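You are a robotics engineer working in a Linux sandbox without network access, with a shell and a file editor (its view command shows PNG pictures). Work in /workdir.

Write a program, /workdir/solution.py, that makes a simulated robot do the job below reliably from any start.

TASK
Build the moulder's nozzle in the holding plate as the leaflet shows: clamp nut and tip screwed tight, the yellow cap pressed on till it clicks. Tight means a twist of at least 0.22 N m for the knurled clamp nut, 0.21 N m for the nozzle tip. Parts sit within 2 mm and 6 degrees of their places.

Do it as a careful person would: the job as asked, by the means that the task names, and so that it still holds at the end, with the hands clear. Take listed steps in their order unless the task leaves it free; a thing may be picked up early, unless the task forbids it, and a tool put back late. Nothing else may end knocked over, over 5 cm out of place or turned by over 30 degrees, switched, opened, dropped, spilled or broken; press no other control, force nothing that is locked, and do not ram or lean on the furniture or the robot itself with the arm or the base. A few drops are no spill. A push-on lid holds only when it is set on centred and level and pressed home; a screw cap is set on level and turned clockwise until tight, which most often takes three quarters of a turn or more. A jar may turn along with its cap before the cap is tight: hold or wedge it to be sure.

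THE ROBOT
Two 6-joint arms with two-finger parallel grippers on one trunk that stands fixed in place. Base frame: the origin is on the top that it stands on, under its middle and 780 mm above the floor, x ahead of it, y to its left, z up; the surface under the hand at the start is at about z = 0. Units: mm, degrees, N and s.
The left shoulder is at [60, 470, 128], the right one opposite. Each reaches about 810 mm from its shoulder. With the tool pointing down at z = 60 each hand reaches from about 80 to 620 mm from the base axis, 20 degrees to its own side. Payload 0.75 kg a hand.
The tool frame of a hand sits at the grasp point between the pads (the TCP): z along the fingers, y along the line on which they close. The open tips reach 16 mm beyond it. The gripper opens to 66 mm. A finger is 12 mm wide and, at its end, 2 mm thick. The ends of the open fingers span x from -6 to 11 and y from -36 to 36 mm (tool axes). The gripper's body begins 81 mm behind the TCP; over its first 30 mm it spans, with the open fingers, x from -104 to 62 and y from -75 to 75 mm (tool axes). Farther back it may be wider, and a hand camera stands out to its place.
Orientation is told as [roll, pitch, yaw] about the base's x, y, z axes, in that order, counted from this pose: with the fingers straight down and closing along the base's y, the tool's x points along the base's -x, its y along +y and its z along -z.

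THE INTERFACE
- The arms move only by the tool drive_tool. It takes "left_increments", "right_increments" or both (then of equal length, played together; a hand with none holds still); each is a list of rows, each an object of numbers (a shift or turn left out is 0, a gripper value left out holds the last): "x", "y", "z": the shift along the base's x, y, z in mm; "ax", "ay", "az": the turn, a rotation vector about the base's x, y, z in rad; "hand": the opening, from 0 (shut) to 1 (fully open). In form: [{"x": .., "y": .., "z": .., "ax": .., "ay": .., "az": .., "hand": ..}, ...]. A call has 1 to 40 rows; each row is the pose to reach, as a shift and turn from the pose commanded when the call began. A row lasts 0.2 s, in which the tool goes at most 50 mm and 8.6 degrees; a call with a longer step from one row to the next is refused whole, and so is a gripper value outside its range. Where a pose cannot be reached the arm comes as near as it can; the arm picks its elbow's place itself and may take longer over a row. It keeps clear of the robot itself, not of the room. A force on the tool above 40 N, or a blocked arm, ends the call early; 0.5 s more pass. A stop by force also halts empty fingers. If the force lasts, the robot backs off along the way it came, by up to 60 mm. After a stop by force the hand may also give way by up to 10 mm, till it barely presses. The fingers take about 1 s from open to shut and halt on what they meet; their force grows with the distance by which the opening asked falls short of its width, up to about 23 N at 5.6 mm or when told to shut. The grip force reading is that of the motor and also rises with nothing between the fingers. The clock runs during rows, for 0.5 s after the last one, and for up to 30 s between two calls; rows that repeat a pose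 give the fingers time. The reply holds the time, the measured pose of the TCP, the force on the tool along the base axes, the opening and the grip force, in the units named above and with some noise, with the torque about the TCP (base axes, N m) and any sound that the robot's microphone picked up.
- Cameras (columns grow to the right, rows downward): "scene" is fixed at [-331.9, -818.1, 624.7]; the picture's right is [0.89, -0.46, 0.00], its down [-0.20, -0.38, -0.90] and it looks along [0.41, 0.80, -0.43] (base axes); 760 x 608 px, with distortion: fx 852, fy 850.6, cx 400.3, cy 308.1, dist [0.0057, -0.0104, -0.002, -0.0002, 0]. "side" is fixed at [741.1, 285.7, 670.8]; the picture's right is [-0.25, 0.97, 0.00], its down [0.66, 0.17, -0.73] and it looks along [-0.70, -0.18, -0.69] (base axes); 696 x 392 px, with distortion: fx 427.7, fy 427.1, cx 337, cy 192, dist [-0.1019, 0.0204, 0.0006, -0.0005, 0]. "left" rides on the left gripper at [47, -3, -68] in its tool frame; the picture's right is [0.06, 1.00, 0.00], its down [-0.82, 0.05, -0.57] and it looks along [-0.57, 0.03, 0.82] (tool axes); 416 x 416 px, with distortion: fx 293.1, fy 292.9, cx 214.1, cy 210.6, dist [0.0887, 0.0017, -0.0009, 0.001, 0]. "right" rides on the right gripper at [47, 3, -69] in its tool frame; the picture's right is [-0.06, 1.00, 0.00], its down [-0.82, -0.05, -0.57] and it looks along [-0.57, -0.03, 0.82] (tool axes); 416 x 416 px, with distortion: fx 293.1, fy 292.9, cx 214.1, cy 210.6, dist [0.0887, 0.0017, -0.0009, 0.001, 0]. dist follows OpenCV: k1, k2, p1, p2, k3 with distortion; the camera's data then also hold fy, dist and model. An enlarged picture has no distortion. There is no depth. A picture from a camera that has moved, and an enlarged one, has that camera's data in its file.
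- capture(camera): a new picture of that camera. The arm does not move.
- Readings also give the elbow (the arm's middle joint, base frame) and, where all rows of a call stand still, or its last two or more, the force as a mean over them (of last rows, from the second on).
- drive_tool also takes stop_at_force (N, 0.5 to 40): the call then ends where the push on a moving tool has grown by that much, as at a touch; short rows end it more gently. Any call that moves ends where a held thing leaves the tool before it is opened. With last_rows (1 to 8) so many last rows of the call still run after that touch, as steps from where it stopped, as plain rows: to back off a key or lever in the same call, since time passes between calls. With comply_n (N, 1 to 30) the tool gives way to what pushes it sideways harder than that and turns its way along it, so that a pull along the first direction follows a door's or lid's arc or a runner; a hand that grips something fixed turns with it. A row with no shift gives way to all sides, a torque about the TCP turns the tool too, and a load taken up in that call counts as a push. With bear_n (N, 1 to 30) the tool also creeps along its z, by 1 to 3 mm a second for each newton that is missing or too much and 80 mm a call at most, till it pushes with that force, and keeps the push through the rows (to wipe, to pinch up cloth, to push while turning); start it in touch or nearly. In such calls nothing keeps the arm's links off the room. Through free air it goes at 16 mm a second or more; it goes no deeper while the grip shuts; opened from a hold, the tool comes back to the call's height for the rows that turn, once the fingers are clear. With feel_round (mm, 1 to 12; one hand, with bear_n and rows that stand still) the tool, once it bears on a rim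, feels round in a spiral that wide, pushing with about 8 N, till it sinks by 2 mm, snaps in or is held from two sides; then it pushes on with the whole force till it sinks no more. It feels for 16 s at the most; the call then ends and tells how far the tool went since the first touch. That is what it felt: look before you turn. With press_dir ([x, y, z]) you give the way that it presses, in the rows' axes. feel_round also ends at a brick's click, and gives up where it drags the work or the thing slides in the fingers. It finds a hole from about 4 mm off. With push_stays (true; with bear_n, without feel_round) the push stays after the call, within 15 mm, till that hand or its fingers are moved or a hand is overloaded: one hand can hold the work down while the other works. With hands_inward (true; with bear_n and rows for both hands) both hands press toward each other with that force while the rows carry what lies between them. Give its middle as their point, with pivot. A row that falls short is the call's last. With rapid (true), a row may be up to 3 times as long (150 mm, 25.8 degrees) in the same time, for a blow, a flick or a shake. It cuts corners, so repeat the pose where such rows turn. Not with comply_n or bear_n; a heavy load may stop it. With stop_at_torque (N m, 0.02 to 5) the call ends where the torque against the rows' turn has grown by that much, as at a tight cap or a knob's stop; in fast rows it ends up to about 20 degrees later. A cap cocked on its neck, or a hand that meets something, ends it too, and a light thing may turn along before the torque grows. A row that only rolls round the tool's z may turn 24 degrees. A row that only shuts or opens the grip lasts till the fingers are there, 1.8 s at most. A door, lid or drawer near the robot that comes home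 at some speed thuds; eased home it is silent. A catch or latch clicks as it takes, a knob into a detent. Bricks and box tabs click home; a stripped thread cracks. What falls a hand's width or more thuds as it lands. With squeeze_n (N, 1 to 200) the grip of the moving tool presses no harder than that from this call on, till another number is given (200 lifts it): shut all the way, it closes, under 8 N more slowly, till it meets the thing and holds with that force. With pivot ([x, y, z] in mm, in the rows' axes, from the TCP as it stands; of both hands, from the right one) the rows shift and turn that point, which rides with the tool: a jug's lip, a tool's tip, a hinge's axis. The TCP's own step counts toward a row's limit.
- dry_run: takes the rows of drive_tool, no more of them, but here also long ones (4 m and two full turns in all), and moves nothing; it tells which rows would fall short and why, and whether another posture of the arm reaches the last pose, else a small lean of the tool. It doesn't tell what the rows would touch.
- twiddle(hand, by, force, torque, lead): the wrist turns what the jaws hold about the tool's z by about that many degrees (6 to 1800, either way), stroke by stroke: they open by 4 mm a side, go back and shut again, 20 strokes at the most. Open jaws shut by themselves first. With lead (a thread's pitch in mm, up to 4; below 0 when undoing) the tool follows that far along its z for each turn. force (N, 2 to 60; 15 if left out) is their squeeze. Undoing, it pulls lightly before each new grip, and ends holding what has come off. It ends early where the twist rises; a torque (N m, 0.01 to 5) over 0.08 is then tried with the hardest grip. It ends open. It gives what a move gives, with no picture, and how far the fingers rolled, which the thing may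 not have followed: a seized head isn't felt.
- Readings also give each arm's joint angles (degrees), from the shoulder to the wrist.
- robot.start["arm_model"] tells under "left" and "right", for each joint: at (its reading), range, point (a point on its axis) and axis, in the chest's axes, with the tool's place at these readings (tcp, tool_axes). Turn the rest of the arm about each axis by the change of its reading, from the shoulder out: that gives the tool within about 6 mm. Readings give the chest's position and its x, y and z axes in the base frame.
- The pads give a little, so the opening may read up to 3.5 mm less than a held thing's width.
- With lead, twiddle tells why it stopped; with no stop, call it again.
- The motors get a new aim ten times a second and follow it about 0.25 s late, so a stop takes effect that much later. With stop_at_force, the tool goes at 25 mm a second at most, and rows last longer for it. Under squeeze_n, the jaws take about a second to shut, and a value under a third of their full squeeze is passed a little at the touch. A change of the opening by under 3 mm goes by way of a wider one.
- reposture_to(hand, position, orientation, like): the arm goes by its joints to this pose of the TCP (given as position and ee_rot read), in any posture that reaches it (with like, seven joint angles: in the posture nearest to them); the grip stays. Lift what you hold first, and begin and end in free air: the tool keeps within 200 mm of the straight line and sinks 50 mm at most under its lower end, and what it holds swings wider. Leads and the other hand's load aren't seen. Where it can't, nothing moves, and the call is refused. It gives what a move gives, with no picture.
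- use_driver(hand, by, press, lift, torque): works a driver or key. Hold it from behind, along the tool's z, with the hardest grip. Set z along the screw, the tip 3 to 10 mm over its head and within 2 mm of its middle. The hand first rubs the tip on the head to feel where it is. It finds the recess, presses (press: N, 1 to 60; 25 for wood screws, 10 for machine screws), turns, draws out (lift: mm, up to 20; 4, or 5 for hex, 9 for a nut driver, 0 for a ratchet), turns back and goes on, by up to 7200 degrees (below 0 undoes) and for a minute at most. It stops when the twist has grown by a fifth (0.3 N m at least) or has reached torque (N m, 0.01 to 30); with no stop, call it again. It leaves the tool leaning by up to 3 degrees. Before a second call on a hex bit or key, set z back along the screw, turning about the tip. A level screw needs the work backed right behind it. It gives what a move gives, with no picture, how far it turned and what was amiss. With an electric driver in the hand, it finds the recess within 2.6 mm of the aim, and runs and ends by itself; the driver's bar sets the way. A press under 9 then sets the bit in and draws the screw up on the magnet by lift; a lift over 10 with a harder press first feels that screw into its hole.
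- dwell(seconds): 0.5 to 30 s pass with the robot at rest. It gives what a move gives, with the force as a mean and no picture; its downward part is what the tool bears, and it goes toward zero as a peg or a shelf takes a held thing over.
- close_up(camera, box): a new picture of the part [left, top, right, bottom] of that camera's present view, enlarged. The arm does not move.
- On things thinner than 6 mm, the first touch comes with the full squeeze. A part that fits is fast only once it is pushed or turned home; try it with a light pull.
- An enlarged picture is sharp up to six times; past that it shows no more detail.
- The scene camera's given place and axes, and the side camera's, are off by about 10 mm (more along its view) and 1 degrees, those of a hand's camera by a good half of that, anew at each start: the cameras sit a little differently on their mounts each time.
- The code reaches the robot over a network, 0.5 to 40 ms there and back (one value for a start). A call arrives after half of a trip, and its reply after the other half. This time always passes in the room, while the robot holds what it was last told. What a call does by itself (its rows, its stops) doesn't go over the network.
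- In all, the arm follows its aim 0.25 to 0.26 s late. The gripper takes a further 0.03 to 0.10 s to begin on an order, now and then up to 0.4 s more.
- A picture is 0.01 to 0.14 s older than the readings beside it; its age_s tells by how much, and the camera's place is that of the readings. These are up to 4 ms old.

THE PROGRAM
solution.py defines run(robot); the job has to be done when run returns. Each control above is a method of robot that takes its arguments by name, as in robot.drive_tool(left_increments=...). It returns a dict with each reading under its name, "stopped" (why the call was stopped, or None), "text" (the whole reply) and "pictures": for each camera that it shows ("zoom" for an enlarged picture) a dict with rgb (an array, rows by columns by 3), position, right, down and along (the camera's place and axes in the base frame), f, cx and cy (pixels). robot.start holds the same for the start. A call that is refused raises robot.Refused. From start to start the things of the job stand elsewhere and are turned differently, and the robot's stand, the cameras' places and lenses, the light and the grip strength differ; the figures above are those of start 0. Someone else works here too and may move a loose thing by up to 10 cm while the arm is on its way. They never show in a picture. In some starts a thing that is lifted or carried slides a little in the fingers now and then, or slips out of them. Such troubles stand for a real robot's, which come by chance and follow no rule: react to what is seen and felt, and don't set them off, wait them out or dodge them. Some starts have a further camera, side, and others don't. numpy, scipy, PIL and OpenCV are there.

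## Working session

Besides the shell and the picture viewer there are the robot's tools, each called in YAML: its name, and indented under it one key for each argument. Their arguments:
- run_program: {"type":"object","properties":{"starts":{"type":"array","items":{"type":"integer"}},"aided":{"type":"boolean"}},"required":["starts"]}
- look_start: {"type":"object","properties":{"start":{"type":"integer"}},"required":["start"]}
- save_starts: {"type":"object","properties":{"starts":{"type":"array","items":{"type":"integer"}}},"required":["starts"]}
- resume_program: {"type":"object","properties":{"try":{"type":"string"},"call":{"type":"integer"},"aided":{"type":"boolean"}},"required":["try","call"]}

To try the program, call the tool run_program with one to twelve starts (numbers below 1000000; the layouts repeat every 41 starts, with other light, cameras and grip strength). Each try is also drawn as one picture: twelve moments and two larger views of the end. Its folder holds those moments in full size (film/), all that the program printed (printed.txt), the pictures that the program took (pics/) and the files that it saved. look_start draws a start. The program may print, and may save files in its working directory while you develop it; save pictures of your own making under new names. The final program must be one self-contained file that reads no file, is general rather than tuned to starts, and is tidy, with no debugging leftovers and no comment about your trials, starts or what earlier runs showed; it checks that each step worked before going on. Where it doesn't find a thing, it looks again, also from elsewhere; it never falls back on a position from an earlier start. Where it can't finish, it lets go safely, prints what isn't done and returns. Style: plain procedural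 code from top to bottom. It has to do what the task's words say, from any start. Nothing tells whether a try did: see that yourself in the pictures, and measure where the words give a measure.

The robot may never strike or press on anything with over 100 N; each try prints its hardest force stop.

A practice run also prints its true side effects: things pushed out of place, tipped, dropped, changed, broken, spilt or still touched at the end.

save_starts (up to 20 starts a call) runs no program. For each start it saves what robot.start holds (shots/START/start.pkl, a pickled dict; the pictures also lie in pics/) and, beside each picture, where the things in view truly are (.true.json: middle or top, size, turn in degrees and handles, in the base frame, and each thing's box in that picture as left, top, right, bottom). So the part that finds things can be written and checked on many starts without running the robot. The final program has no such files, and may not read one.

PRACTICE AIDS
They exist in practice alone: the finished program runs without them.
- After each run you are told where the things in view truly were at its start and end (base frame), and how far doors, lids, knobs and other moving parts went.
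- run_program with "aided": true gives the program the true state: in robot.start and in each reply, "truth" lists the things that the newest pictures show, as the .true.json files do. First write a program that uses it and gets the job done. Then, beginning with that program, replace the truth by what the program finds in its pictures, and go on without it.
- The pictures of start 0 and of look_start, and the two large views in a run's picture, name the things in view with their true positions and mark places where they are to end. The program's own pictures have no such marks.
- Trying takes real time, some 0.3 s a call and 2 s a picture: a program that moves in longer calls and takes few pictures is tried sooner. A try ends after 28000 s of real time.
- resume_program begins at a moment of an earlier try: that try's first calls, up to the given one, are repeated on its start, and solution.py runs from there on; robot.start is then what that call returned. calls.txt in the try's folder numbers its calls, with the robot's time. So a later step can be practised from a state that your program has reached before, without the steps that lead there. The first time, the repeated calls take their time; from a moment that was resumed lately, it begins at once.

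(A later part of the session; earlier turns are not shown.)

```bash
cd /workdir && cat src/50_moving* src/55_looking*
```

```text
# ---------------------------------------------------------------- moving without touching


def grid(*axes):
    return np.array(list(product(*axes)), float)


FINGER_STATIONS = np.array([0, 3, 6, 10, 14, 19, 25, 32, 40, 50, 62, 75, 90.0])
HAND_POINTS = np.r_[grid((-22, 0, 22), np.linspace(-75, 75, 9), (-85, -105)), grid((36, 58), (-16, 0, 16), (-66, -90)),
                    grid((-104, -80, -56), (-30, 0, 30), (-104,)), grid((-115, -75, -35, 5, 45), (-35, 0, 35), (-125, -160))]
PARKED = {"left": (np.array([300.0, 500, 250]), hand_axes(0)), "right": (np.array([260.0, -470, 250]), hand_axes(0))}


def clearances(job, arm, way, opening, others, load=None):
    """For each set of joint angles, the gap from the arm and its load to the things, and that to the bench."""
    local = np.r_[finger_points(opening, FINGER_STATIONS).reshape(-1, 3), HAND_POINTS]
    bulk = np.r_[np.tile(0.05 * FINGER_STATIONS, 8), np.full(len(HAND_POINTS), 6.0)]
    if load:
        local = np.r_[local, to_world(load.pose, np.r_[load.kind.edges[::6, :3], load.kind.core[::3]])]
    bulk = np.r_[bulk, np.zeros(len(local) - len(bulk)), np.full(6, 38.0)]
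    points = []
    for q in way:
        place, axes = arm_pose(arm, q + joint_error(arm.errors, q))
        forearm = around(np.sin(q[1] + q[2]), np.cos(q[1] + q[2]), q[:1])
        points.append(np.r_[to_world((place, axes), local), place - HAND * axes[:, 2] - forearm * np.arange(0, 300, 50)[:, None]])
    points = np.array(points)
    return (gaps(others, points) - bulk).min(1), (np.minimum(points[..., 2], gaps([job.mats], points)) - bulk).min(1)


def effort(a, b):
    """About how many rows it takes from one set of joint angles to another."""
    return length((a - b) * [12, 12, 9, 6, 6, 6])


def route(job, arm, goal, narrow):
    """Joint angles that lead to a pose, over and around what stands on the bench; None if there is no way.

    narrow tells for how many rows at either end the way may stay as close to things as that end is."""
    ends, last = [tool_pose(arm), goal], readings_for(arm, goal)

    def room(way):
        return np.minimum(*clearances(job, arm, way, arm.opening, standing(job), arm.holds))

    def above(pose, reach):
        shift = unit(Z - CHANCE.uniform(0, narrow) * pose[1][:, 2]) * CHANCE.uniform(20, 220) + CHANCE.normal(0, reach, 3) * [1, 1, 0]
        return np.clip(readings_for(arm, shifted(pose, shift)), JOINT_LOW + 8 * DEG, JOINT_HIGH - 2 * DEG)

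    options = [[arm.q, last]]
    for k in range(150):
        options.append([arm.q, *(above(end, k / 2) for end in (ends, ends, ends[:1], ends[1:])[k % 4]), last])
    at_ends = np.minimum(room([arm.q, last]) - 2, 5)
    for stops in sorted(options, key=lambda stops: sum(map(effort, stops, stops[1:])) + len(stops)):
        way = np.concatenate([np.linspace(a, b, int(2.5 * effort(a, b)) + 3) for a, b in zip(stops, stops[1:])])
        needed = np.minimum(20, (at_ends + 7 * np.maximum(np.c_[effort(way, arm.q), effort(way, last)] - narrow, 0)).min(1))
        if all(np.all(room(way[k::3]) > needed[k::3]) for k in range(3)):
            return [q for a, b in zip(stops, stops[1:]) for q in joint_way(arm, a, b)]
    return None


def go(job, arm, pose):
    """Take a hand to a pose in free air, with the other one out of the way. Tells whether it got there."""
    for other in job.arms:
        if other is not arm and pose is not PARKED[arm.side] and not park(job, other):
            return False
    for _ in range(3):
        way = route(job, arm, pose, 0) or route(job, arm, pose, 1.5) or route(job, arm, pose, 3.5)
        if not way:
            break
        if follow(job, [(arm, way)]) and length(tool_pose(arm)[0] - pose[0]) < 15:
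            return True
    return False


def reach(job, arm, pose):
    if not go(job, arm, pose):
        raise Setback("the hand didn't get to its place")


def park(job, arm):
    return length(tool_pose(arm)[0] - PARKED[arm.side][0]) < 30 or go(job, arm, PARKED[arm.side])


def strain(arm, *poses):
    """Nought for poses well within an arm's reach, one at its limit, and endless beyond."""
    room = min(joint_room(arm, pose) for pose in poses)
    return np.inf if room < 0 else max(0.0, 1 - room / (20 * DEG))


# ---------------------------------------------------------------- looking

# Places of the hands, with their yaw and pitch in degrees, from which they see the whole bench.
SURVEY = {
    "left": [(300, 230, 220, 0, 25), (150, 300, 220, 0, 30), (130, 150, 220, 0, 30), (170, 40, 200, 0, 25),
             (320, 90, 200, 0, 20), (340, 400, 220, -20, 25), (290, 470, 200, -70, 0), (310, 330, 200, -125, 0),
             (330, 260, 200, -180, 0), (230, 400, 190, -130, 0)],
    "right": [(300, -60, 195, 0, 20), (150, 0, 200, 0, 25), (130, -150, 220, 0, 30), (170, -300, 220, 0, 30),
              (330, -310, 220, 0, 25), (340, -170, 220, 20, 25), (290, -200, 190, 70, 0), (310, -150, 200, 125, 0),
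              (300, -120, 200, 180, 0), (230, -40, 190, 130, 0)],
}
PATIENCE = 3600.0  # seconds of working and thinking


def survey(job):
    views = []
    for stops in zip(*(SURVEY[arm.side] for arm in job.arms)):
        poses = [(np.array(stop[:3], float), hand_axes(stop[3] * DEG, stop[4] * DEG)) for stop in stops]
        follow(job, [(arm, joint_way(arm, arm.q, readings_for(arm, pose))) for arm, pose in zip(job.arms, poses)])
        views += [wide_view(job, arm) for arm in job.arms]
    return views


def look_at(job, point, side, distance, others, radius=8.0):
    """Bring a camera to where it sees a point, from near a given side. Returns its arm, or None."""
    if job.reply["t"] + time.process_time() > PATIENCE:
        raise Stuck("it is taking too long")
    options, failures = [], 0
    for arm, k in product(job.arms, range(500)):
        direction = unit(unit(side) + CHANCE.normal(0, k / 900, 3))
        eye = point + direction * (distance + CHANCE.uniform(0, 110))
        axes = hand_axes(CHANCE.uniform(0, 2 * np.pi))
        axes = swing(axes @ arm.mount[1] @ [0, CHANCE.uniform(-0.35, 0.05), 1], -direction) @ axes
        pose = eye - axes @ arm.mount[0], axes
        cost = strain(arm, pose) + 4 * angle_between(direction, side) + length(eye - point) / 100
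        if cost < np.inf and axes[2, 2] < -0.4:
            options.append((cost + 0.06 * effort(arm.q, readings_for(arm, pose)), arm, pose, eye))
    for _, arm, pose, eye in sorted(options, key=lambda option: option[0]):
        line = np.linspace(point + 20 * unit(eye - point), eye, 25)
        if failures < 5 and np.all(gaps(others, line) > np.linspace(radius, 0, 25)) and \
                min(clearances(job, arm, [readings_for(arm, pose)], FULL_OPENING, standing(job))) > 18:
            if go(job, arm, pose):
                if arm.opening < FULL_OPENING - 5:
                    set_fingers(job, arm, FULL_OPENING)
                return arm
            failures += 1
    DBG("NO VIEW", point, failures)
    return None


def close_views(job, thing, sides, margin=10.0):
    views, point = [], middle_of(thing)
    for side in sides:
        arm = look_at(job, point, side, 110 + 1.3 * thing.kind.size, standing(job, thing), 4.0)
        if arm:
            views.append(close_view(job, arm, point, thing.kind.size + margin))
    return views


def look_around(job, points):
    """Wide views of points from high enough to pass over things that aren't known yet."""
    views, known = [], job.fixed
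    job.fixed = known + [new_thing(UNKNOWN, (0 * Z, np.eye(3)))]
    for point in points:
        arm = look_at(job, point, Z - 0.2 * X + CHANCE.normal(0, 0.2, 3), 230, known, 0.0)
        if arm:
            views.append(wide_view(job, arm))
    job.fixed = known
    return views


def inspect(job, thing):
    """Look closely at a loose thing from two sides and settle its pose. Tells how well it matches."""
    axis = thing.pose[1][:, 2]
    side = 1.2 * unit(axis * [1, 1, 0]) if abs(axis[2]) < 0.6 and thing.kind is not BODY else 0.5 * Y
    views = close_views(job, thing, [Z + side, Z - side])
    thing.share = make_out(job, thing, views, 0.25) if views else 0
    DBG("inspect", thing.kind.name, thing.share, middle_of(thing), tilt(thing.pose) / DEG)
    return thing.share


def forget(job, thing):
    job.loose = [other for other in job.loose if other is not thing]
    job.doubtful = [other for other in job.doubtful if other is not thing]


def take_stock(job, views):
    """Strike off the things that the views show to be gone, and look in them for those that are missing."""
    for thing in job.loose:
        seeing = best_views(views, middle_of(thing), standing(job, thing))
        if len(seeing) > 1 and make_out(job, thing, seeing, 0.5) < POSSIBLE:
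            forget(job, thing)
    job.doubtful = []
    for kind in KINDS:
        missing = max(sum(step.kind is kind for step in STEPS), 1) - sum(thing.kind is kind for thing in job.built + job.loose)
        if missing > 0:
            found = spot(job, kind, views, missing)
            job.loose, job.doubtful = job.loose + found[:missing], job.doubtful + found[missing:]


def put_upright(job, thing):
    """Take a thing that seems nearly upright to stand squarely on the bench."""
    if tilt(thing.pose) < min(10, 150 / thing.kind.size + 2) * DEG:
        place, axes = turned_to(thing, swing(thing.pose[1][:, 2], Z) @ thing.pose[1])
        above = place[2] - ground(job, place)
        thing.pose = place - Z * above * (abs(above) < 4), axes


def search_near(job, point):
    take_stock(job, look_around(job, point * [1, 1, 0] + around(60, 10, evenly(4))))


def search_all_over(job):
    sweep = [(x, y * way, 10) for x, way in ((220, 1), (80, -1), (-90, 1)) for y in range(-300, 301, 120)]
    take_stock(job, look_around(job, to_world(job.mats.pose, sweep + CHANCE.uniform(-30, 30, 3) * [1, 1, 0])))


def locate(job, kind):
    """A loose thing of a kind. Where one has gone, look around that place; if none is known, look all over the bench."""
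    for search in range(6):
        gone = None
        for thing in sorted((thing for thing in job.loose + job.doubtful if thing.kind is kind),
                            key=lambda thing: tilt(thing.pose) / 4 - thing.share + CHANCE.uniform(0, 0.1 * job.setbacks)):
            likely, place = thing.share > (SURE if kind is ELEMENT else LIKELY), middle_of(thing)
            forget(job, thing)
            job.loose.append(thing)
            if (likely and tilt(thing.pose) < 10 * DEG and not job.setbacks) or \
                    inspect(job, thing) > (0.43 if kind is ELEMENT else SURE) - 0.02 * search:
                put_upright(job, thing)
                return thing
            forget(job, thing)
            if likely:
                gone = place
                break
        if gone is None:
            search_all_over(job)
        else:
            search_near(job, gone)
    raise Stuck(f"the {kind.name} can't be found")
```

```bash
cd /workdir && cat src/60_planning* src/70_handling*
```

```text
# ---------------------------------------------------------------- choosing grips and places

PAD = np.array([3.5, 0.0, 12.0])
APPROACH = 36.0
HOVER = 20.0
POCKET_FLOOR = 20.0
POCKET_PLAY = 3.0 * DEG  # tightening turns the body, and the rings with it, by this much
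IN_LINE = POCKET_PLAY / 2  # the terminals' spin before that


def new_step(kind, mouth, seat, lead_in):
    """A part's foot enters at mouth and comes to rest at seat, both above the body's foot. Past lead_in it can't catch."""
    return SimpleNamespace(kind=kind, mouth=mouth, seat=seat, lead_in=lead_in)


STEPS = [new_step(BODY, 12, 0, 7), new_step(FILTER, 128, 40, 4.5),
         *(new_step(ELEMENT, 128, 56 + 17.3 * k, 5) for k in range(4)),
         new_step(INSULATOR, 128, 18, 42), new_step(BAND, 128, 27, 42), new_step(BAND, 128, 47, 42),
         new_step(SENSOR, 128, 67, 42), new_step(BAND, 128, 76, 42), new_step(NUT, 128, 102, 22),
         new_step(SEAL, 128, 110, 9), new_step(TIP, 128, 124, 1.5), new_step(CAP, 154, 145.5, 4.5)]


def grip_width(kind):
    return 28.0 if kind is BODY else 2 * kind.radius


def seat_pose(job, height, spin=0.0):
    """The pose of a part on the nozzle's axis. At no spin its terminal points away from the robot."""
    return job.nozzle[0] + Z * height, job.nozzle[1] @ turn(Z * spin)


def way_to_mount(job, arm, load, step):
    """The spin at which a hand can best mount its load, and how far it can lead it in; None if it can't."""
    def hand(spin, depth):
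        return chain(seat_pose(job, step.mouth - depth, spin), inverse(load.pose))

    spins = {BODY.name: evenly(6), BAND.name: [IN_LINE], SENSOR.name: [IN_LINE]}.get(load.kind.name, evenly(18))
    costs = [strain(arm, hand(spin, -HOVER), hand(spin, step.lead_in)) + 0.2 * abs(readings_for(arm, hand(spin, 0))[3::2]).sum()
             for spin in spins]
    depths = np.linspace(step.lead_in + 2.5, min(step.mouth - step.seat, 2.5 * step.lead_in + 7), 12)
    for cost, spin in sorted(zip(costs, spins))[:5]:
        if cost < np.inf:
            way = [readings_for(arm, hand(spin, depth)) for depth in (-HOVER, 0, *depths)]
            free = np.minimum(*clearances(job, arm, way, grip_width(load.kind) + 4, standing(job, job.wanted))) > -0.3
            if free[:3].all():
                return SimpleNamespace(cost=cost, spin=spin, depth=depths[np.cumprod(free).sum() - 3])
    return None


def free_spots(job, kind):
    """Level places with room around them that both arms reach well, the best first."""
    spots = grid(np.arange(100, 340, 12), np.arange(-130, 130, 12), (0,))
    spots[:, 2] = ground(job, spots)
    rims = spots[:, None] + around(kind.radius + 8, 0, evenly(12))
    level = np.all(ground(job, rims) == spots[:, 2:], 1)
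    others = standing(job, job.wanted)
    room = gaps(others, rims + 5 * Z).min(1) + 0.3 * gaps(others, spots[:, None] + around(70, 60, evenly(12))).min(1)
    return spots[np.argsort(0.08 * length(spots - [170, 10, 0]) + CHANCE.normal(0, 1, len(spots)) - room - 100 * level)]


def way_to_set_down(job, arm, load):
    """Where a hand can stand its load up or, failing that, lay it down so that it can be stood up next time."""
    kind, others, options = load.kind, standing(job, job.wanted), []
    for rank, spot in enumerate(free_spots(job, kind)[:40:8]):
        for yaw, lean in product(evenly(12), (0, 90) if kind is BODY else (0, 9, 18, 90, 102)):
            back = -load.pose[1][2] * [1, 1, 0] + 1e-3 * X
            axes = turn(Z * yaw) @ turn(unit(np.cross(back, Z)) * lean * DEG)
            place = spot - axes @ kind.middle
            pose = place + Z * (spot[2] - lowest(kind, (place, axes))), axes
            hand = chain(pose, inverse(load.pose))
            awkward = 4 + abs(axes[1, 2]) + axes[0, 2] if lean > 45 else lean / 12
            options.append((strain(arm, hand, shifted(hand, APPROACH * Z)) + awkward + 0.2 * rank, pose, hand))
    for cost, pose, hand in sorted((option for option in options if option[0] < np.inf), key=lambda option: option[0]):
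        way = [readings_for(arm, shifted(hand, shift)) for shift in (0, HOVER * Z, -APPROACH * hand[1][:, 2])]
        beside, below = clearances(job, arm, way, grip_width(kind) + 14, others, load)
        if beside.min() > 6 and below.min() > -1:
            return SimpleNamespace(cost=cost, pose=pose, hand=hand)
    return None


def possible_grips(job, thing):
    """The ways in which either hand can get at a thing, the easiest first."""
    kind, grips = thing.kind, []
    slope = np.sin(tilt(thing.pose))
    ends = [thing.pose, upended(thing)] if kind.name not in ONE_WAY_UP and slope > 0.7 else [thing.pose]
    spins = evenly(6) + np.pi / 2 if kind is TIP else evenly(24)
    for end, (rank, height), spin, lean in product(ends, enumerate(kind.grips), spins, np.arange(-180, 180, 9) * DEG):
        axes = hand_axes(spin + (heading(end[1][2]) if slope > 0.1 and kind is not TIP else 0), lean)
        local = Z * height - axes @ PAD, axes
        pose = chain(end, local)
        terminal = axes[1] if kind.name in TERMINALS else X
        if -pose[1][2, 2] > 0.55 and abs(pose[1][2, 1]) < 0.4 and abs(terminal[1]) < 0.75:
            for arm in job.arms:
                cost = strain(arm, pose, shifted(pose, -APPROACH * pose[1][:, 2])) + 2.5 * abs(lean) + 0.3 * rank
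                cost += abs(pose[1][2, 1]) + 0.6 * length(terminal - X) + (0.1 * abs(height - 58) * slope if kind is BODY else 0)
                if cost < np.inf:
                    cost += 0.015 * effort(arm.q, readings_for(arm, pose)) + CHANCE.uniform(0, 0.01 + 0.3 * job.setbacks)
                    grips.append(SimpleNamespace(arm=arm, pose=pose, load=new_thing(kind, inverse(local)), cost=cost,
                                                 sort=(arm.side, rank, lean, spin if kind.period else 0), room=-9))
    for arm, extra in product(job.arms, (18, 12, 7)):
        own = [grip for grip in grips if grip.arm is arm and grip.room < extra / 2]
        if own:
            way = [readings_for(arm, shifted(grip.pose, -back * grip.pose[1][:, 2])) for grip in own for back in (0, 16, APPROACH)]
            beside, below = (gap.reshape(-1, 3).min(1) for gap in clearances(job, arm, way, grip_width(kind) + extra, standing(job)))
            for grip, room in zip(own, np.where(below > -0.7, np.minimum(beside, extra / 2), -9)):
                if room > grip.room:
                    grip.room, grip.opening = room, grip_width(kind) + extra
    for grip in grips:
        grip.cost += np.interp(grip.room, (-3, 0, 2, 5, 9), (20, 9, 3, 0.6, 0))
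    return sorted((grip for grip in grips if grip.room > -3), key=lambda grip: grip.cost)


def choose_grip(job, thing, step):
    """The best grip from which a thing can be mounted, or else be set down in a better way."""
    grips = possible_grips(job, thing)
    best, least = None, np.inf
    for onward, detour in ((lambda grip: way_to_mount(job, grip.arm, grip.load, step), 0),
                           (lambda grip: way_to_set_down(job, grip.arm, grip.load), 3)):
        tried = set()
        for grip in grips:
            if grip.sort not in tried and grip.cost + detour < least and len(tried) < (10 if detour else 120):
                tried.add(grip.sort)
                way = onward(grip)
                if way and grip.cost + way.cost + detour < least:
                    best, least = grip, grip.cost + way.cost + detour
                    best.way = way
    return best


# ---------------------------------------------------------------- handling the parts


def load_pose(arm):
    return chain(tool_pose(arm), arm.holds.pose)


def on_nozzle(job, point):
    return length((point - job.nozzle[0])[:2]) < 25


def clicked(job):
    return "snap" in job.heard or "click" in job.heard


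def see_load(job, arm):
    """Settle from a picture how the load sits in the fingers; it may have slid or swung about the pads."""
    kind = arm.holds.kind
    view = close_view(job, arm, to_world(load_pose(arm), kind.middle), kind.size + 12)
    least = 0.42
    for k, angle in enumerate(np.array([0, 0, 10, -10, 22, -22, 36, -36, 52, -52, 70, -70]) * DEG):
        pose = chain(view.tool, chain((PAD - turn(Y * angle) @ PAD, turn(Y * angle)), arm.holds.pose))
        if k:
            pose, _ = fit(kind, pose, [view], (4, 1.5, 4, 4, 7, 12), view.tool[1], tolerance=0.5, rounds=8)
        pose, share = fit(kind, pose, [view], (1.5, 1, 1.5, 2, 4, 6), view.tool[1], tolerance=0.12)
        if k == 0 or share > best[0] + 0.03:
            best = share, pose
        if best[0] > least - 0.01 * k:
            break
    DBG(view, [new_thing(kind, best[1])], f"load {best[0]:.2f} k{k}", chain(inverse(view.tool), best[1])[0] - arm.holds.pose[0], turn_between(arm.holds.pose[1], chain(inverse(view.tool), best[1])[1]) / DEG, arm.opening)
    if best[0] < 0.2:
        raise Setback("it can't be made out in the fingers")
    seen = new_thing(kind, best[1])
    if kind.name in TERMINALS:
        find_terminal(seen, [view])
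        DBG(view, [seen], "terminal", turn_between(best[1][1], seen.pose[1])[2] / DEG)
    arm.holds.pose = chain(inverse(view.tool), seen.pose)


def pick_up(job, thing, grip):
    arm, kind, back = grip.arm, thing.kind, -grip.pose[1][:, 2]
    set_fingers(job, arm, grip.opening)
    reach(job, arm, shifted(grip.pose, APPROACH * back))
    view = close_view(job, arm, middle_of(thing), kind.size + 14)
    expected = chain(grip.pose, grip.load.pose)
    spread = (2.5, 2.5, 0.5, 0, 0, 4 * (kind.period > 0)) if tilt(expected) < DEG else (1.5, 1.5, 0.7, 0.7, 0.7, 1)
    pose, share = fit(kind, expected, [view], spread, others=standing(job, thing))
    DBG(view, [new_thing(kind, pose)], f"pick {share:.2f}", pose[0] - expected[0], others=standing(job, thing))
    thing.pose, hand = pose, chain(pose, inverse(grip.load.pose))
    if share < max(0.4 - 0.04 * job.setbacks, 0.28):
        forget(job, thing)
        raise Lost("it isn't where it was seen")
    if kind.name in TERMINALS and find_terminal(thing, [view], standing(job, thing)) and abs(thing.pose[1][:, 1] @ hand[1][:, 1]) > 0.8:
        raise Setback("its terminal is in a finger's way")
    glide(job, arm, hand, 6)
    settle(job, arm, hand, 12 * back, (1.3, 1.5), tries=4)
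    DBG("grip miss", to_local(hand, tool_pose(arm)[0]))
    if length(tool_pose(arm)[0] - hand[0]) < 4:
        set_fingers(job, arm, 0, squeeze_n=200)
    if not -5 < arm.opening - grip_width(kind) < 3:
        DBG("opening", arm.opening)
        set_fingers(job, arm, grip.opening)
        glide(job, arm, shifted(hand, APPROACH * back))
        raise Setback("the fingers didn't get hold of it")
    place, axes = chain(inverse(tool_pose(arm)), thing.pose)
    arm.holds = new_thing(kind, (place * [1, 0, 1], swing(axes[:, 2], axes[:, 2] * [1, 0, 1]) @ axes))
    forget(job, thing)
    glide(job, arm, shifted(hand, 30 * (pose[1][:, 2] if on_nozzle(job, pose[0]) else unit(back + Z))), 8)
    see_load(job, arm)


def let_go(job, arm):
    """Open the fingers. Returns the thing as it was left."""
    thing = new_thing(arm.holds.kind, load_pose(arm))
    job.last_seen, arm.holds = middle_of(thing), None
    set_fingers(job, arm, grip_width(thing.kind) + 14)
    return thing


def set_down(job, arm):
    way = way_to_set_down(job, arm, arm.holds)
    if not way:
        raise Setback("there is no place to set it down")
    DBG("set down", way.pose[0], tilt(way.pose) / DEG)
    reach(job, arm, shifted(way.hand, HOVER * Z))
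    see_load(job, arm)
    hand = chain(way.pose, inverse(arm.holds.pose))
    glide(job, arm, shifted(hand, 8 * Z), 5)
    glide(job, arm, hand, 2.5, touching=True)
    press_down(job, arm, 2)
    job.loose.append(let_go(job, arm))
    job.loose[-1].share = 1.0
    back_off(job, arm, shifted(hand, -APPROACH * hand[1][:, 2]))


def sight_nozzle(job, views, point, *hiding):
    """Correct the nozzle's place from views of its parts near a point. Tells whether they show it there."""
    marks = [part for part in job.built if part.kind.radius > 10 and gaps([part], point[None])[0] < 38]
    shift = 0 * Z
    for scatter, tolerance, count in (2.6, 0.9, 1500), (1.2, 0.4, 700), (0.5, 0.2, 400), (0.25, 0.15, 300):
        shifts = np.r_[[0 * Z, shift], shift + CHANCE.normal(0, scatter, (count, 3))]
        shares = np.array([edge_shares(HOOPS.get(part.kind.name, part.kind), part.pose[0] + shifts,
                                       np.array([part.pose[1]] * len(shifts)), views, [*standing(job, part), *hiding], tolerance)
                           for part in marks])
        best = np.argmax(shares.sum(0) - 0.005 * (job.nozzle[0][2] + shifts[:, 2] - POCKET_FLOOR) ** 2)
        shift = shifts[best]
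    found = shares[:, best].max() > 0.3
    job.nozzle = shifted(job.nozzle, shift * found)
    for part in job.built:
        part.pose = shifted(part.pose, shift * found)
    DBG(views[-1], marks, f"nozzle {views[0].arm.side[0]} {shares[:, best].round(1)}", shift, job.nozzle[0][2] - 20, others=[*standing(job), *hiding])
    return found


def find_plate(job):
    """Make sure that the empty holding plate is where it was seen, or else find it anew."""
    for _ in range(4):
        if not job.built:
            plate = locate(job, PLATE)
            forget(job, plate)
            job.built.append(plate)
            job.nozzle = plate.pose[0] + POCKET_FLOOR * Z, plate.pose[1] @ turn(Z * np.pi * (plate.pose[1][0, 1] < 0))
        point = seat_pose(job, 8)[0]
        arm = look_at(job, point, Z, 150, job.fixed + job.loose)
        if not arm or sight_nozzle(job, [close_view(job, arm, point, 40)], point):
            return
        search_near(job, job.built.pop().pose[0])
    raise Stuck("the holding plate can't be found")


def mount(job, arm, step, way):
    """Lead the load down the nozzle's axis until it is well on, and let it go."""
    def hand(depth):
        return chain(seat_pose(job, step.mouth - depth, way.spin), inverse(load.pose))

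    load = arm.holds
    reach(job, arm, hand(-HOVER))
    for _ in range(3):
        see_load(job, arm)
        point = seat_pose(job, step.mouth - 12)[0]
        if not sight_nozzle(job, [close_view(job, arm, point, 40)], point, new_thing(load.kind, load_pose(arm))):
            raise Setback("the nozzle isn't where it was")
        if strain(arm, hand(-HOVER / 2), hand(way.depth)) > 1:
            raise Setback("it has turned too far in the fingers")
        width = arm.opening
        follow(job, [(arm, straight_way(arm, tool_pose(arm), hand(-14), 4) + straight_way(arm, hand(-14), hand(-4), 4))])
        settle(job, arm, hand(-4), 10 * Z, point=load.pose[0], tries=5)
        DBG("settled", load_pose(arm)[0] - seat_pose(job, step.mouth)[0], tilt(load_pose(arm)) / DEG)
        glide(job, arm, hand(way.depth), 3 if way.depth < 30 else 5, touching=True)
        DBG("down", way.depth, load_pose(arm)[0] - seat_pose(job, step.mouth)[0], tilt(load_pose(arm)) / DEG)
        if way.depth < 30:
            press_down(job, arm, 3)
        depth = (seat_pose(job, step.mouth)[0] - load_pose(arm)[0])[2]
        DBG("depth", depth, arm.opening - width, job.heard)
        for force in (10, 16, 22):
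            if load.kind is CAP and depth > step.lead_in and not clicked(job):
                press_down(job, arm, force, 10)
                DBG("pressed", force, job.heard, (seat_pose(job, step.mouth)[0] - load_pose(arm)[0])[2])
        if depth > step.lead_in or arm.opening < width - 3:
            let_go(job, arm)
        back_off(job, arm, hand(-HOVER))
        if not arm.holds:
            return
    raise Setback("it doesn't go on")


def height_of(job, part):
    return part.pose[0][2] - job.nozzle[0][2]


def spin_of(job, part):
    return turn_between(job.nozzle[1], part.pose[1])[2]


def seen_seated(job, part, view):
    """Whether a view shows a part at its place on the nozzle, and no higher; if so, its spin is taken from the view."""
    kind, inside = part.kind, part.kind.name in INSIDE
    spins = np.arange(0, 60, 12) * DEG if kind is TIP else [0, 0]
    spread = 0.7, 0.7, 1 if inside else 2.2, 0.5, 0.5, 5 * (kind.period > 0)
    seen = new_thing(kind, max((fit(kind, (part.pose[0], part.pose[1] @ turn(Z * spin)), [view], spread, others=standing(job),
                                    crowd=200, rounds=10) for spin in spins), key=lambda entry: entry[1])[0])
    off = seen.pose[0] - part.pose[0]
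    DBG(view, [seen], f"seat {likeness(job, seen, [view], 0.2):.2f}", off, spin_of(job, seen) / DEG, others=standing(job))
    if likeness(job, seen, [view], 0.2) < (0.2 if inside else 0.26) or length(off[:2]) > 2.5 or off[2] > (5 if inside else 2.8):
        return False
    part.pose = part.pose[0], seat_pose(job, 0, spin_of(job, seen))[1]
    return True


def is_seated(job, kind, seat):
    """Look whether a part sits on the nozzle at its height, and if so count it as built."""
    inside = kind.name in INSIDE
    point = seat_pose(job, seat + kind.height * (1.0 if inside else 0.4))[0]
    for angle in (1.0, -1.0, 3.0):
        part = new_thing(kind, seat_pose(job, seat))
        side = Z if inside else Z + turn(Z * angle) @ job.nozzle[1][:, 1]
        job.loose.append(part)
        arm = look_at(job, point, side, 225 - seat if inside else 110 + 1.3 * kind.size, job.built[:2] * inside + job.fixed, 6.0)
        forget(job, part)
        if arm:
            view = close_view(job, arm, point, kind.size + 20)
            sight_nozzle(job, [view], seat_pose(job, 128 if inside else seat)[0], part)
            part.pose = seat_pose(job, seat)
            if seen_seated(job, part, view):
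                job.built.append(part)
                return True
    return False


def look_for_caught(job, step):
    """Look for a part that has caught on the nozzle or sits askew, and count it as loose."""
    thing = new_thing(step.kind, seat_pose(job, step.mouth - 5))
    job.loose.append(thing)
    views = close_views(job, thing, [Z + 0.8 * Y, Z - 0.8 * Y], 35)
    forget(job, thing)
    if not views:
        return
    options = [new_thing(step.kind, seat_pose(job, height)) for height in np.arange(step.mouth, step.seat - 1, -9)[:6]]
    for option in options:
        option.pose, _ = fit(step.kind, option.pose, views, (4, 4, 3, 6, 6, 0), others=standing(job), tolerance=0.5, rounds=6)
        option.share = make_out(job, option, views, 0.25)
    best = max(options, key=lambda option: option.share)
    DBG(views[0], [best], f"caught {best.share:.2f}", best.pose[0] - job.nozzle[0], tilt(best.pose) / DEG)
    if best.share > LIKELY:
        best.share = 1.0
        job.loose.append(best)


def fit_part(job, step):
    """Fetch a part and put it on the nozzle, by way of standing it up where it can't go on as it is held."""
    job.setbacks = 0
    for _ in range(14):
        arm = next((arm for arm in job.arms if arm.holds), None)
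        try:
            if not arm:
                if step.kind is BODY:
                    find_plate(job)
                job.wanted = locate(job, step.kind)
                job.last_seen, grip = middle_of(job.wanted), choose_grip(job, job.wanted, step)
                DBG("WANT", step.kind.name, job.wanted.pose[0], tilt(job.wanted.pose) / DEG, job.wanted.share)
                if not grip:
                    raise Setback("no hand can get at it")
                DBG("grip", grip.arm.side, "lean", 180 - tilt(grip.load.pose) / DEG, grip.load.pose[1][0, 2], "room", grip.room, grip.cost, grip.way.cost)
                arm = grip.arm
                pick_up(job, job.wanted, grip)
            way = way_to_mount(job, arm, arm.holds, step) if job.setbacks % 3 < 2 else None
            if not way:
                set_down(job, arm)
                job.setbacks += job.setbacks % 3 == 2
                continue
            mount(job, arm, step, way)
        except Setback as setback:
            job.setbacks += 1
            print(f"{step.kind.name}: {setback}")
            DBG("SETBACK", setback)
            if isinstance(setback, Lost) and not on_nozzle(job, job.last_seen):
                search_near(job, job.last_seen)
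        if arm and not arm.holds and on_nozzle(job, job.last_seen):
            if is_seated(job, step.kind, step.seat):
                return
            if step.kind is CAP and clicked(job):
                job.built.append(new_thing(CAP, seat_pose(job, step.seat)))
                return
            job.setbacks += 1
            look_for_caught(job, step)
    raise Stuck(f"the {step.kind.name} can't be put in its place")
```

```bash
cd /workdir && cat src/80_fastening*
```

```text
# ---------------------------------------------------------------- screwing, lining up and pressing

THREAD_PITCH, THREAD_LENGTH = 1.5, 6.0
STROKE = 240 * DEG
TIGHT = 0.42  # N m as read, which includes the wrist's friction


def hand_on_axis(job, height, yaw):
    """The pose of an upright hand on the nozzle's axis, its fingertips at a height above the body's foot."""
    return seat_pose(job, height + FINGER_REACH)[0], hand_axes(yaw)


def come_down(job, arm, height, yaw, opening):
    """Open a hand, centre it over the nozzle by two views from opposite sides, and lower its fingertips to a height."""
    place, axes = over_nozzle(job, arm, hand_on_axis(job, height, yaw))
    aside = -np.sign(readings_for(arm, (place, axes))[5]) * 150 * DEG
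    point = seat_pose(job, 116)[0]
    set_fingers(job, arm, opening)
    reach(job, arm, (place, axes @ turn(Z * aside)))
    views = [close_view(job, arm, point, 40)]
    roll(job, arm, -aside, rapid=True)
    roll(job, arm, 0)
    sight_nozzle(job, views + [close_view(job, arm, point, 40)], point)
    glide(job, arm, hand_on_axis(job, height, yaw), 6)
    settle(job, arm, hand_on_axis(job, height, yaw), 10 * Z, (1.0, 1.8), tries=4)
    DBG("came down", tool_pose(arm)[0] - hand_on_axis(job, height, yaw)[0])


def over_nozzle(job, arm, pose):
    """The pose raised until the fingers are clear of the rings, or as far as the arm reaches."""
    lifts = np.linspace(max(25, job.nozzle[0][2] + 150 - pose[0][2]), 0, 12)
    return shifted(pose, Z * next((lift for lift in lifts if joint_room(arm, shifted(pose, lift * Z)) > 0), 0))


def nearest_arm(job):
    return min(job.arms, key=lambda arm: length(arm.shoulder - job.nozzle[0]))


def screw_down(job, step):
    """Run the last part down its thread, stroke by stroke, and tighten it. Tells whether it got tight."""
    arm, part = nearest_arm(job), job.built[-1]
    flats = heading(part.pose[1][:, 1]) + evenly(6)
    yaw = min(flats, key=lambda yaw: abs(readings_for(arm, hand_on_axis(job, step.seat, yaw))[5] + 130 * DEG))
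    opening, sunk, tips = grip_width(part.kind) + 16, step.seat - height_of(job, part), step.seat + 2.0
    come_down(job, arm, tips - 0.6 * sunk, yaw, opening)
    for _ in range(12):
        set_fingers(job, arm, 0, weight=0.7, squeeze_n=10)
        DBG("stroke", arm.opening, tool_pose(arm)[0] - hand_on_axis(job, step.seat - sunk, yaw)[0])
        start = arm.aim[5]
        free = roll(job, arm, STROKE, THREAD_PITCH * STROKE / (2 * np.pi), stop_at_torque=0.13) and arm.twist < 0.16
        held = arm.opening > grip_width(part.kind) - 4
        sunk = min(THREAD_LENGTH, sunk + THREAD_PITCH * (arm.q[5] - start) / (2 * np.pi))
        DBG(" rolled", free, (arm.q[5] - start) / DEG, arm.twist, arm.opening, tool_pose(arm)[0] - hand_on_axis(job, step.seat - sunk, yaw)[0])
        tight = held and not free and tighten(job, arm)
        part.pose = seat_pose(job, step.seat - sunk)[0], turn(Z * (start - arm.q[5])) @ part.pose[1]
        set_fingers(job, arm, opening, squeeze_n=200)
        if tight:
            break
        if not held:
            tips = max(tips - 1.5, step.seat - 2.5)
        roll(job, arm, -np.floor((arm.aim[5] + 160 * DEG) / (60 * DEG)) * 60 * DEG, rapid=True)
        pose = hand_on_axis(job, tips - 0.6 * sunk, heading(-tool_pose(arm)[1][:, 0]))
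        settle(job, arm, pose, 10 * Z, (1.5, 2.0), tries=4)
    back_off(job, arm, over_nozzle(job, arm, tool_pose(arm)))
    return tight


def tighten(job, arm):
    """Turn on in small steps with the hardest grip. Tells whether the twist rose far enough."""
    set_fingers(job, arm, 0, squeeze_n=200)
    twists = [0.0]
    while min(twists[-2:]) < TIGHT and arm.aim[5] < JOINT_HIGH[5] and max(twists[-4:]) > 0.02 * min(len(twists) - 3, 8):
        roll(job, arm, (3 if twists[-1] < TIGHT else 1) * DEG)
        twists.append(arm.twist)
    DBG(" twists", twists)
    roll(job, arm, arm.q[5] - arm.aim[5])
    return min(twists[-2:]) >= TIGHT


def screw_tight(job, step):
    """Screw the last part down until it is tight; one whose thread doesn't take is set on anew."""
    for attempt in range(4):
        tight = screw_down(job, step)
        part = job.built.pop()
        turned_enough = height_of(job, part) < step.seat - 0.8 * THREAD_LENGTH
        down = is_seated(job, step.kind, step.seat - THREAD_LENGTH)
        if not down and not tight and (turned_enough or attempt):
            look_for_caught(job, step)
            fit_part(job, step)
        elif not down:
            job.built.append(part)
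        if tight and (down or turned_enough):
            return
    raise Stuck(f"the {step.kind.name} doesn't screw tight")


def slacken(job, step):
    """Undo the clamp nut by a third of a turn."""
    arm, opening = nearest_arm(job), grip_width(step.kind) + 16
    yaw = min(evenly(12), key=lambda yaw: abs(readings_for(arm, hand_on_axis(job, step.seat, yaw))[5] - 60 * DEG))
    come_down(job, arm, step.seat - THREAD_LENGTH + 4.5, yaw, opening)
    set_fingers(job, arm, 0, squeeze_n=200)
    roll(job, arm, -120 * DEG)
    set_fingers(job, arm, opening)
    back_off(job, arm, over_nozzle(job, arm, tool_pose(arm)))


def rings_of(job):
    return [part for part in job.built if part.kind.name in TERMINALS]


def terminal_spins(job):
    """Look at the rings' terminals, from more sides if need be. Tells the spin of each."""
    unseen = rings_of(job)
    for angle in (0, 0.7, 2.1, -2.1):
        point = np.mean([middle_of(part) for part in unseen], 0)
        arm = look_at(job, point, Z + turn(Z * angle) @ job.nozzle[1][:, 1], 140, job.fixed)
        if arm:
            views = [close_view(job, arm, point, 50)]
            sight_nozzle(job, views, point)
            unseen = [part for part in unseen if not find_terminal(part, views, standing(job, part))]
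            DBG(views[0], rings_of(job), "spins", np.array([spin_of(job, part) for part in rings_of(job)]) / DEG, len(unseen), others=job.built)
        if not unseen:
            break
    return np.array([spin_of(job, part) for part in rings_of(job)])


def push_terminal(job, part, angle):
    """Turn a ring by an angle: the fingers stand loosely around it, and one pushes its terminal along while the camera watches."""
    opening, way, goal = 49.0, np.sign(angle), spin_of(job, part) + angle
    (_, _, low), (half_width, _, high) = part.kind.pieces[1].box
    tips = max(low - 1, high - 8)
    height = height_of(job, part) + tips
    options = []
    for arm, finger in product(job.arms, (0, 1)):
        edge = finger_points(opening, np.array([high - tips]))[finger, 2 * ((way > 0) != finger)] @ DOWN
        touch = heading(part.pose[1][:, 1]) - way * np.arcsin(half_width / length(edge[:2])) - heading(edge)
        yaws = np.linspace(touch - way * 22 * DEG, touch + angle + way * 12 * DEG, 12)
        cost = strain(arm, *(hand_on_axis(job, height, yaw) for yaw in yaws)) + 0.02 * edge[0]
        options.append((cost + length(arm.shoulder - job.nozzle[0]) / 500, arm, yaws[0]))
    _, arm, yaw = min(options, key=lambda option: option[0])
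    come_down(job, arm, height, yaw, opening + 14)
    set_fingers(job, arm, opening, weight=0.5)
    roll(job, arm, -angle - way * 15 * DEG)
    gained = max(abs(angle) - 7 * DEG, 0)
    for _ in range(9):
        part.pose = part.pose[0], turn(Z * way * gained) @ part.pose[1]
        point = middle_of(part)
        views = [close_view(job, arm, point, 42)]
        sight_nozzle(job, views, point)
        find_terminal(part, views, standing(job, part))
        rest = way * wrap(goal - spin_of(job, part))
        DBG(views[0], [part], f"push {find_terminal(new_thing(part.kind, part.pose), views, standing(job, part))} rest {rest / DEG:.1f}", arm.twist, tool_pose(arm)[0] - hand_on_axis(job, height, yaw)[0], others=standing(job, part))
        if rest < 0.8 * DEG or abs(arm.aim[5]) > JOINT_HIGH[5] or abs(arm.twist) > 0.2:
            break
        gained = min(rest + 0.4 * DEG, 5 * DEG) / 2
        roll(job, arm, -2 * way * gained)
    roll(job, arm, way * 15 * DEG)
    set_fingers(job, arm, opening + 14)
    back_off(job, arm, over_nozzle(job, arm, tool_pose(arm)))


def line_up(job, spin):
    """Bring the terminals of the loose rings to a spin, from the lowest up."""
    for attempt in range(6):
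        offs = terminal_spins(job) - spin
        astray = np.flatnonzero(abs(offs) > (2.2 + 0.15 * attempt) * DEG)
        if not len(astray):
            return
        push_terminal(job, rings_of(job)[astray[0]], np.clip(-offs[astray[0]], -120 * DEG, 120 * DEG))


def clamp_rings(job, step):
    """Screw the clamp nut tight with the terminals along the plate's short axis. They are turned only while it is slack."""
    screw_tight(job, step)
    for attempt in range(3):
        offs = terminal_spins(job) - (IN_LINE - POCKET_PLAY)
        if abs(offs).max() < 3.9 * DEG:
            return
        if attempt < 2:
            slacken(job, step)
            line_up(job, np.median(terminal_spins(job) - offs))
            screw_tight(job, step)
    print("The terminals aren't quite in line.")


def press_cap(job):
    """Press on the cap with the shut fingertips until it clicks."""
    top = to_world(job.built[-1].pose, Z * CAP.height)
    options = []
    for arm, yaw, lean in product(job.arms, evenly(12), np.arange(-30, 31, 10) * DEG):
        axes = hand_axes(yaw, lean)
        pose = top + 5 * Z - axes @ [PAD[0], 0, FINGER_REACH], axes
        options.append((strain(arm, pose, shifted(pose, HOVER * Z)) + 2 * abs(lean) + 0.02 * effort(arm.q, readings_for(arm, pose)), arm, pose))
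    _, arm, pose = min(options, key=lambda option: option[0])
    for force in (12, 18, 24, 30):
        set_fingers(job, arm, 0)
        reach(job, arm, shifted(pose, HOVER * Z))
        glide(job, arm, pose, 5)
        settle(job, arm, pose, 10 * Z, (1.0, 2.5), tries=4)
        press_down(job, arm, force, 16)
        DBG("pressed", force, job.heard, tool_pose(arm)[0] - pose[0])
        back_off(job, arm, shifted(pose, HOVER * Z))
        if clicked(job):
            return
    raise Stuck("the cap doesn't click")


# ---------------------------------------------------------------- the job


def get_ready(job):
    """Calibrate the arms, and find the bench and the things on it."""
    views = []
    for _ in range(3):
        views = views[-20:] + survey(job)
        if calibrate(job, views) and find_bench(job, views):
            break
        for arm in job.arms:
            arm.errors = np.zeros(8)
    else:
        raise Stuck("the bench can't be made out")
    views += look_around(job, to_world(job.mats.pose, grid((245,), (-290, -240, -190, -130), (20,))))
    take_stock(job, views)
    DBG(*[f"\n   {t.kind.name} {t.share:.2f} {middle_of(t).round()} {tilt(t.pose) / DEG:.0f}" for t in job.loose + job.doubtful if t.share < .3 or tilt(t.pose) > .1], len(job.loose))


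def build(job, step):
    job.heard = ""
    fit_part(job, step)
    if step.kind.name in TERMINALS:
        line_up(job, IN_LINE)
    if step.kind is NUT:
        clamp_rings(job, step)
    if step.kind is TIP:
        screw_tight(job, step)
    if step.kind is CAP and not clicked(job):
        press_cap(job)


def withdraw(job):
    """Put down what is still held, and take both hands away from the work."""
    for arm in job.arms:
        try:
            if arm.holds:
                set_down(job, arm)
            if job.built and not park(job, arm):
                back_off(job, arm, shifted(tool_pose(arm), 50 * Z))
        except (Setback, job.robot.Refused) as trouble:
            print(f"the {arm.side} hand isn't clear: {trouble}")


def new_job(robot):
    job = SimpleNamespace(robot=robot, arms=[new_arm(robot.start, side) for side in ("left", "right")], heard="", fixed=[],
                          built=[], loose=[], doubtful=[], wanted=None, setbacks=0, last_seen=None)
    take_readings(job, robot.start)
    for arm in job.arms:
        arm.aim = arm.q
    return job


def run(robot):
    job, steps = new_job(robot), list(STEPS)
    try:
        get_ready(job)
        while steps:
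            DBG(job, steps[0].kind.name)
            build(job, steps[0])
            steps.pop(0)
        print("The nozzle is built.")
    except (Setback, Stuck, robot.Refused) as trouble:
        print(f"Stopped: {trouble}. Not done: " + ", ".join(step.kind.name for step in steps))
        DBG(traceback.format_exc())
    withdraw(job)
```

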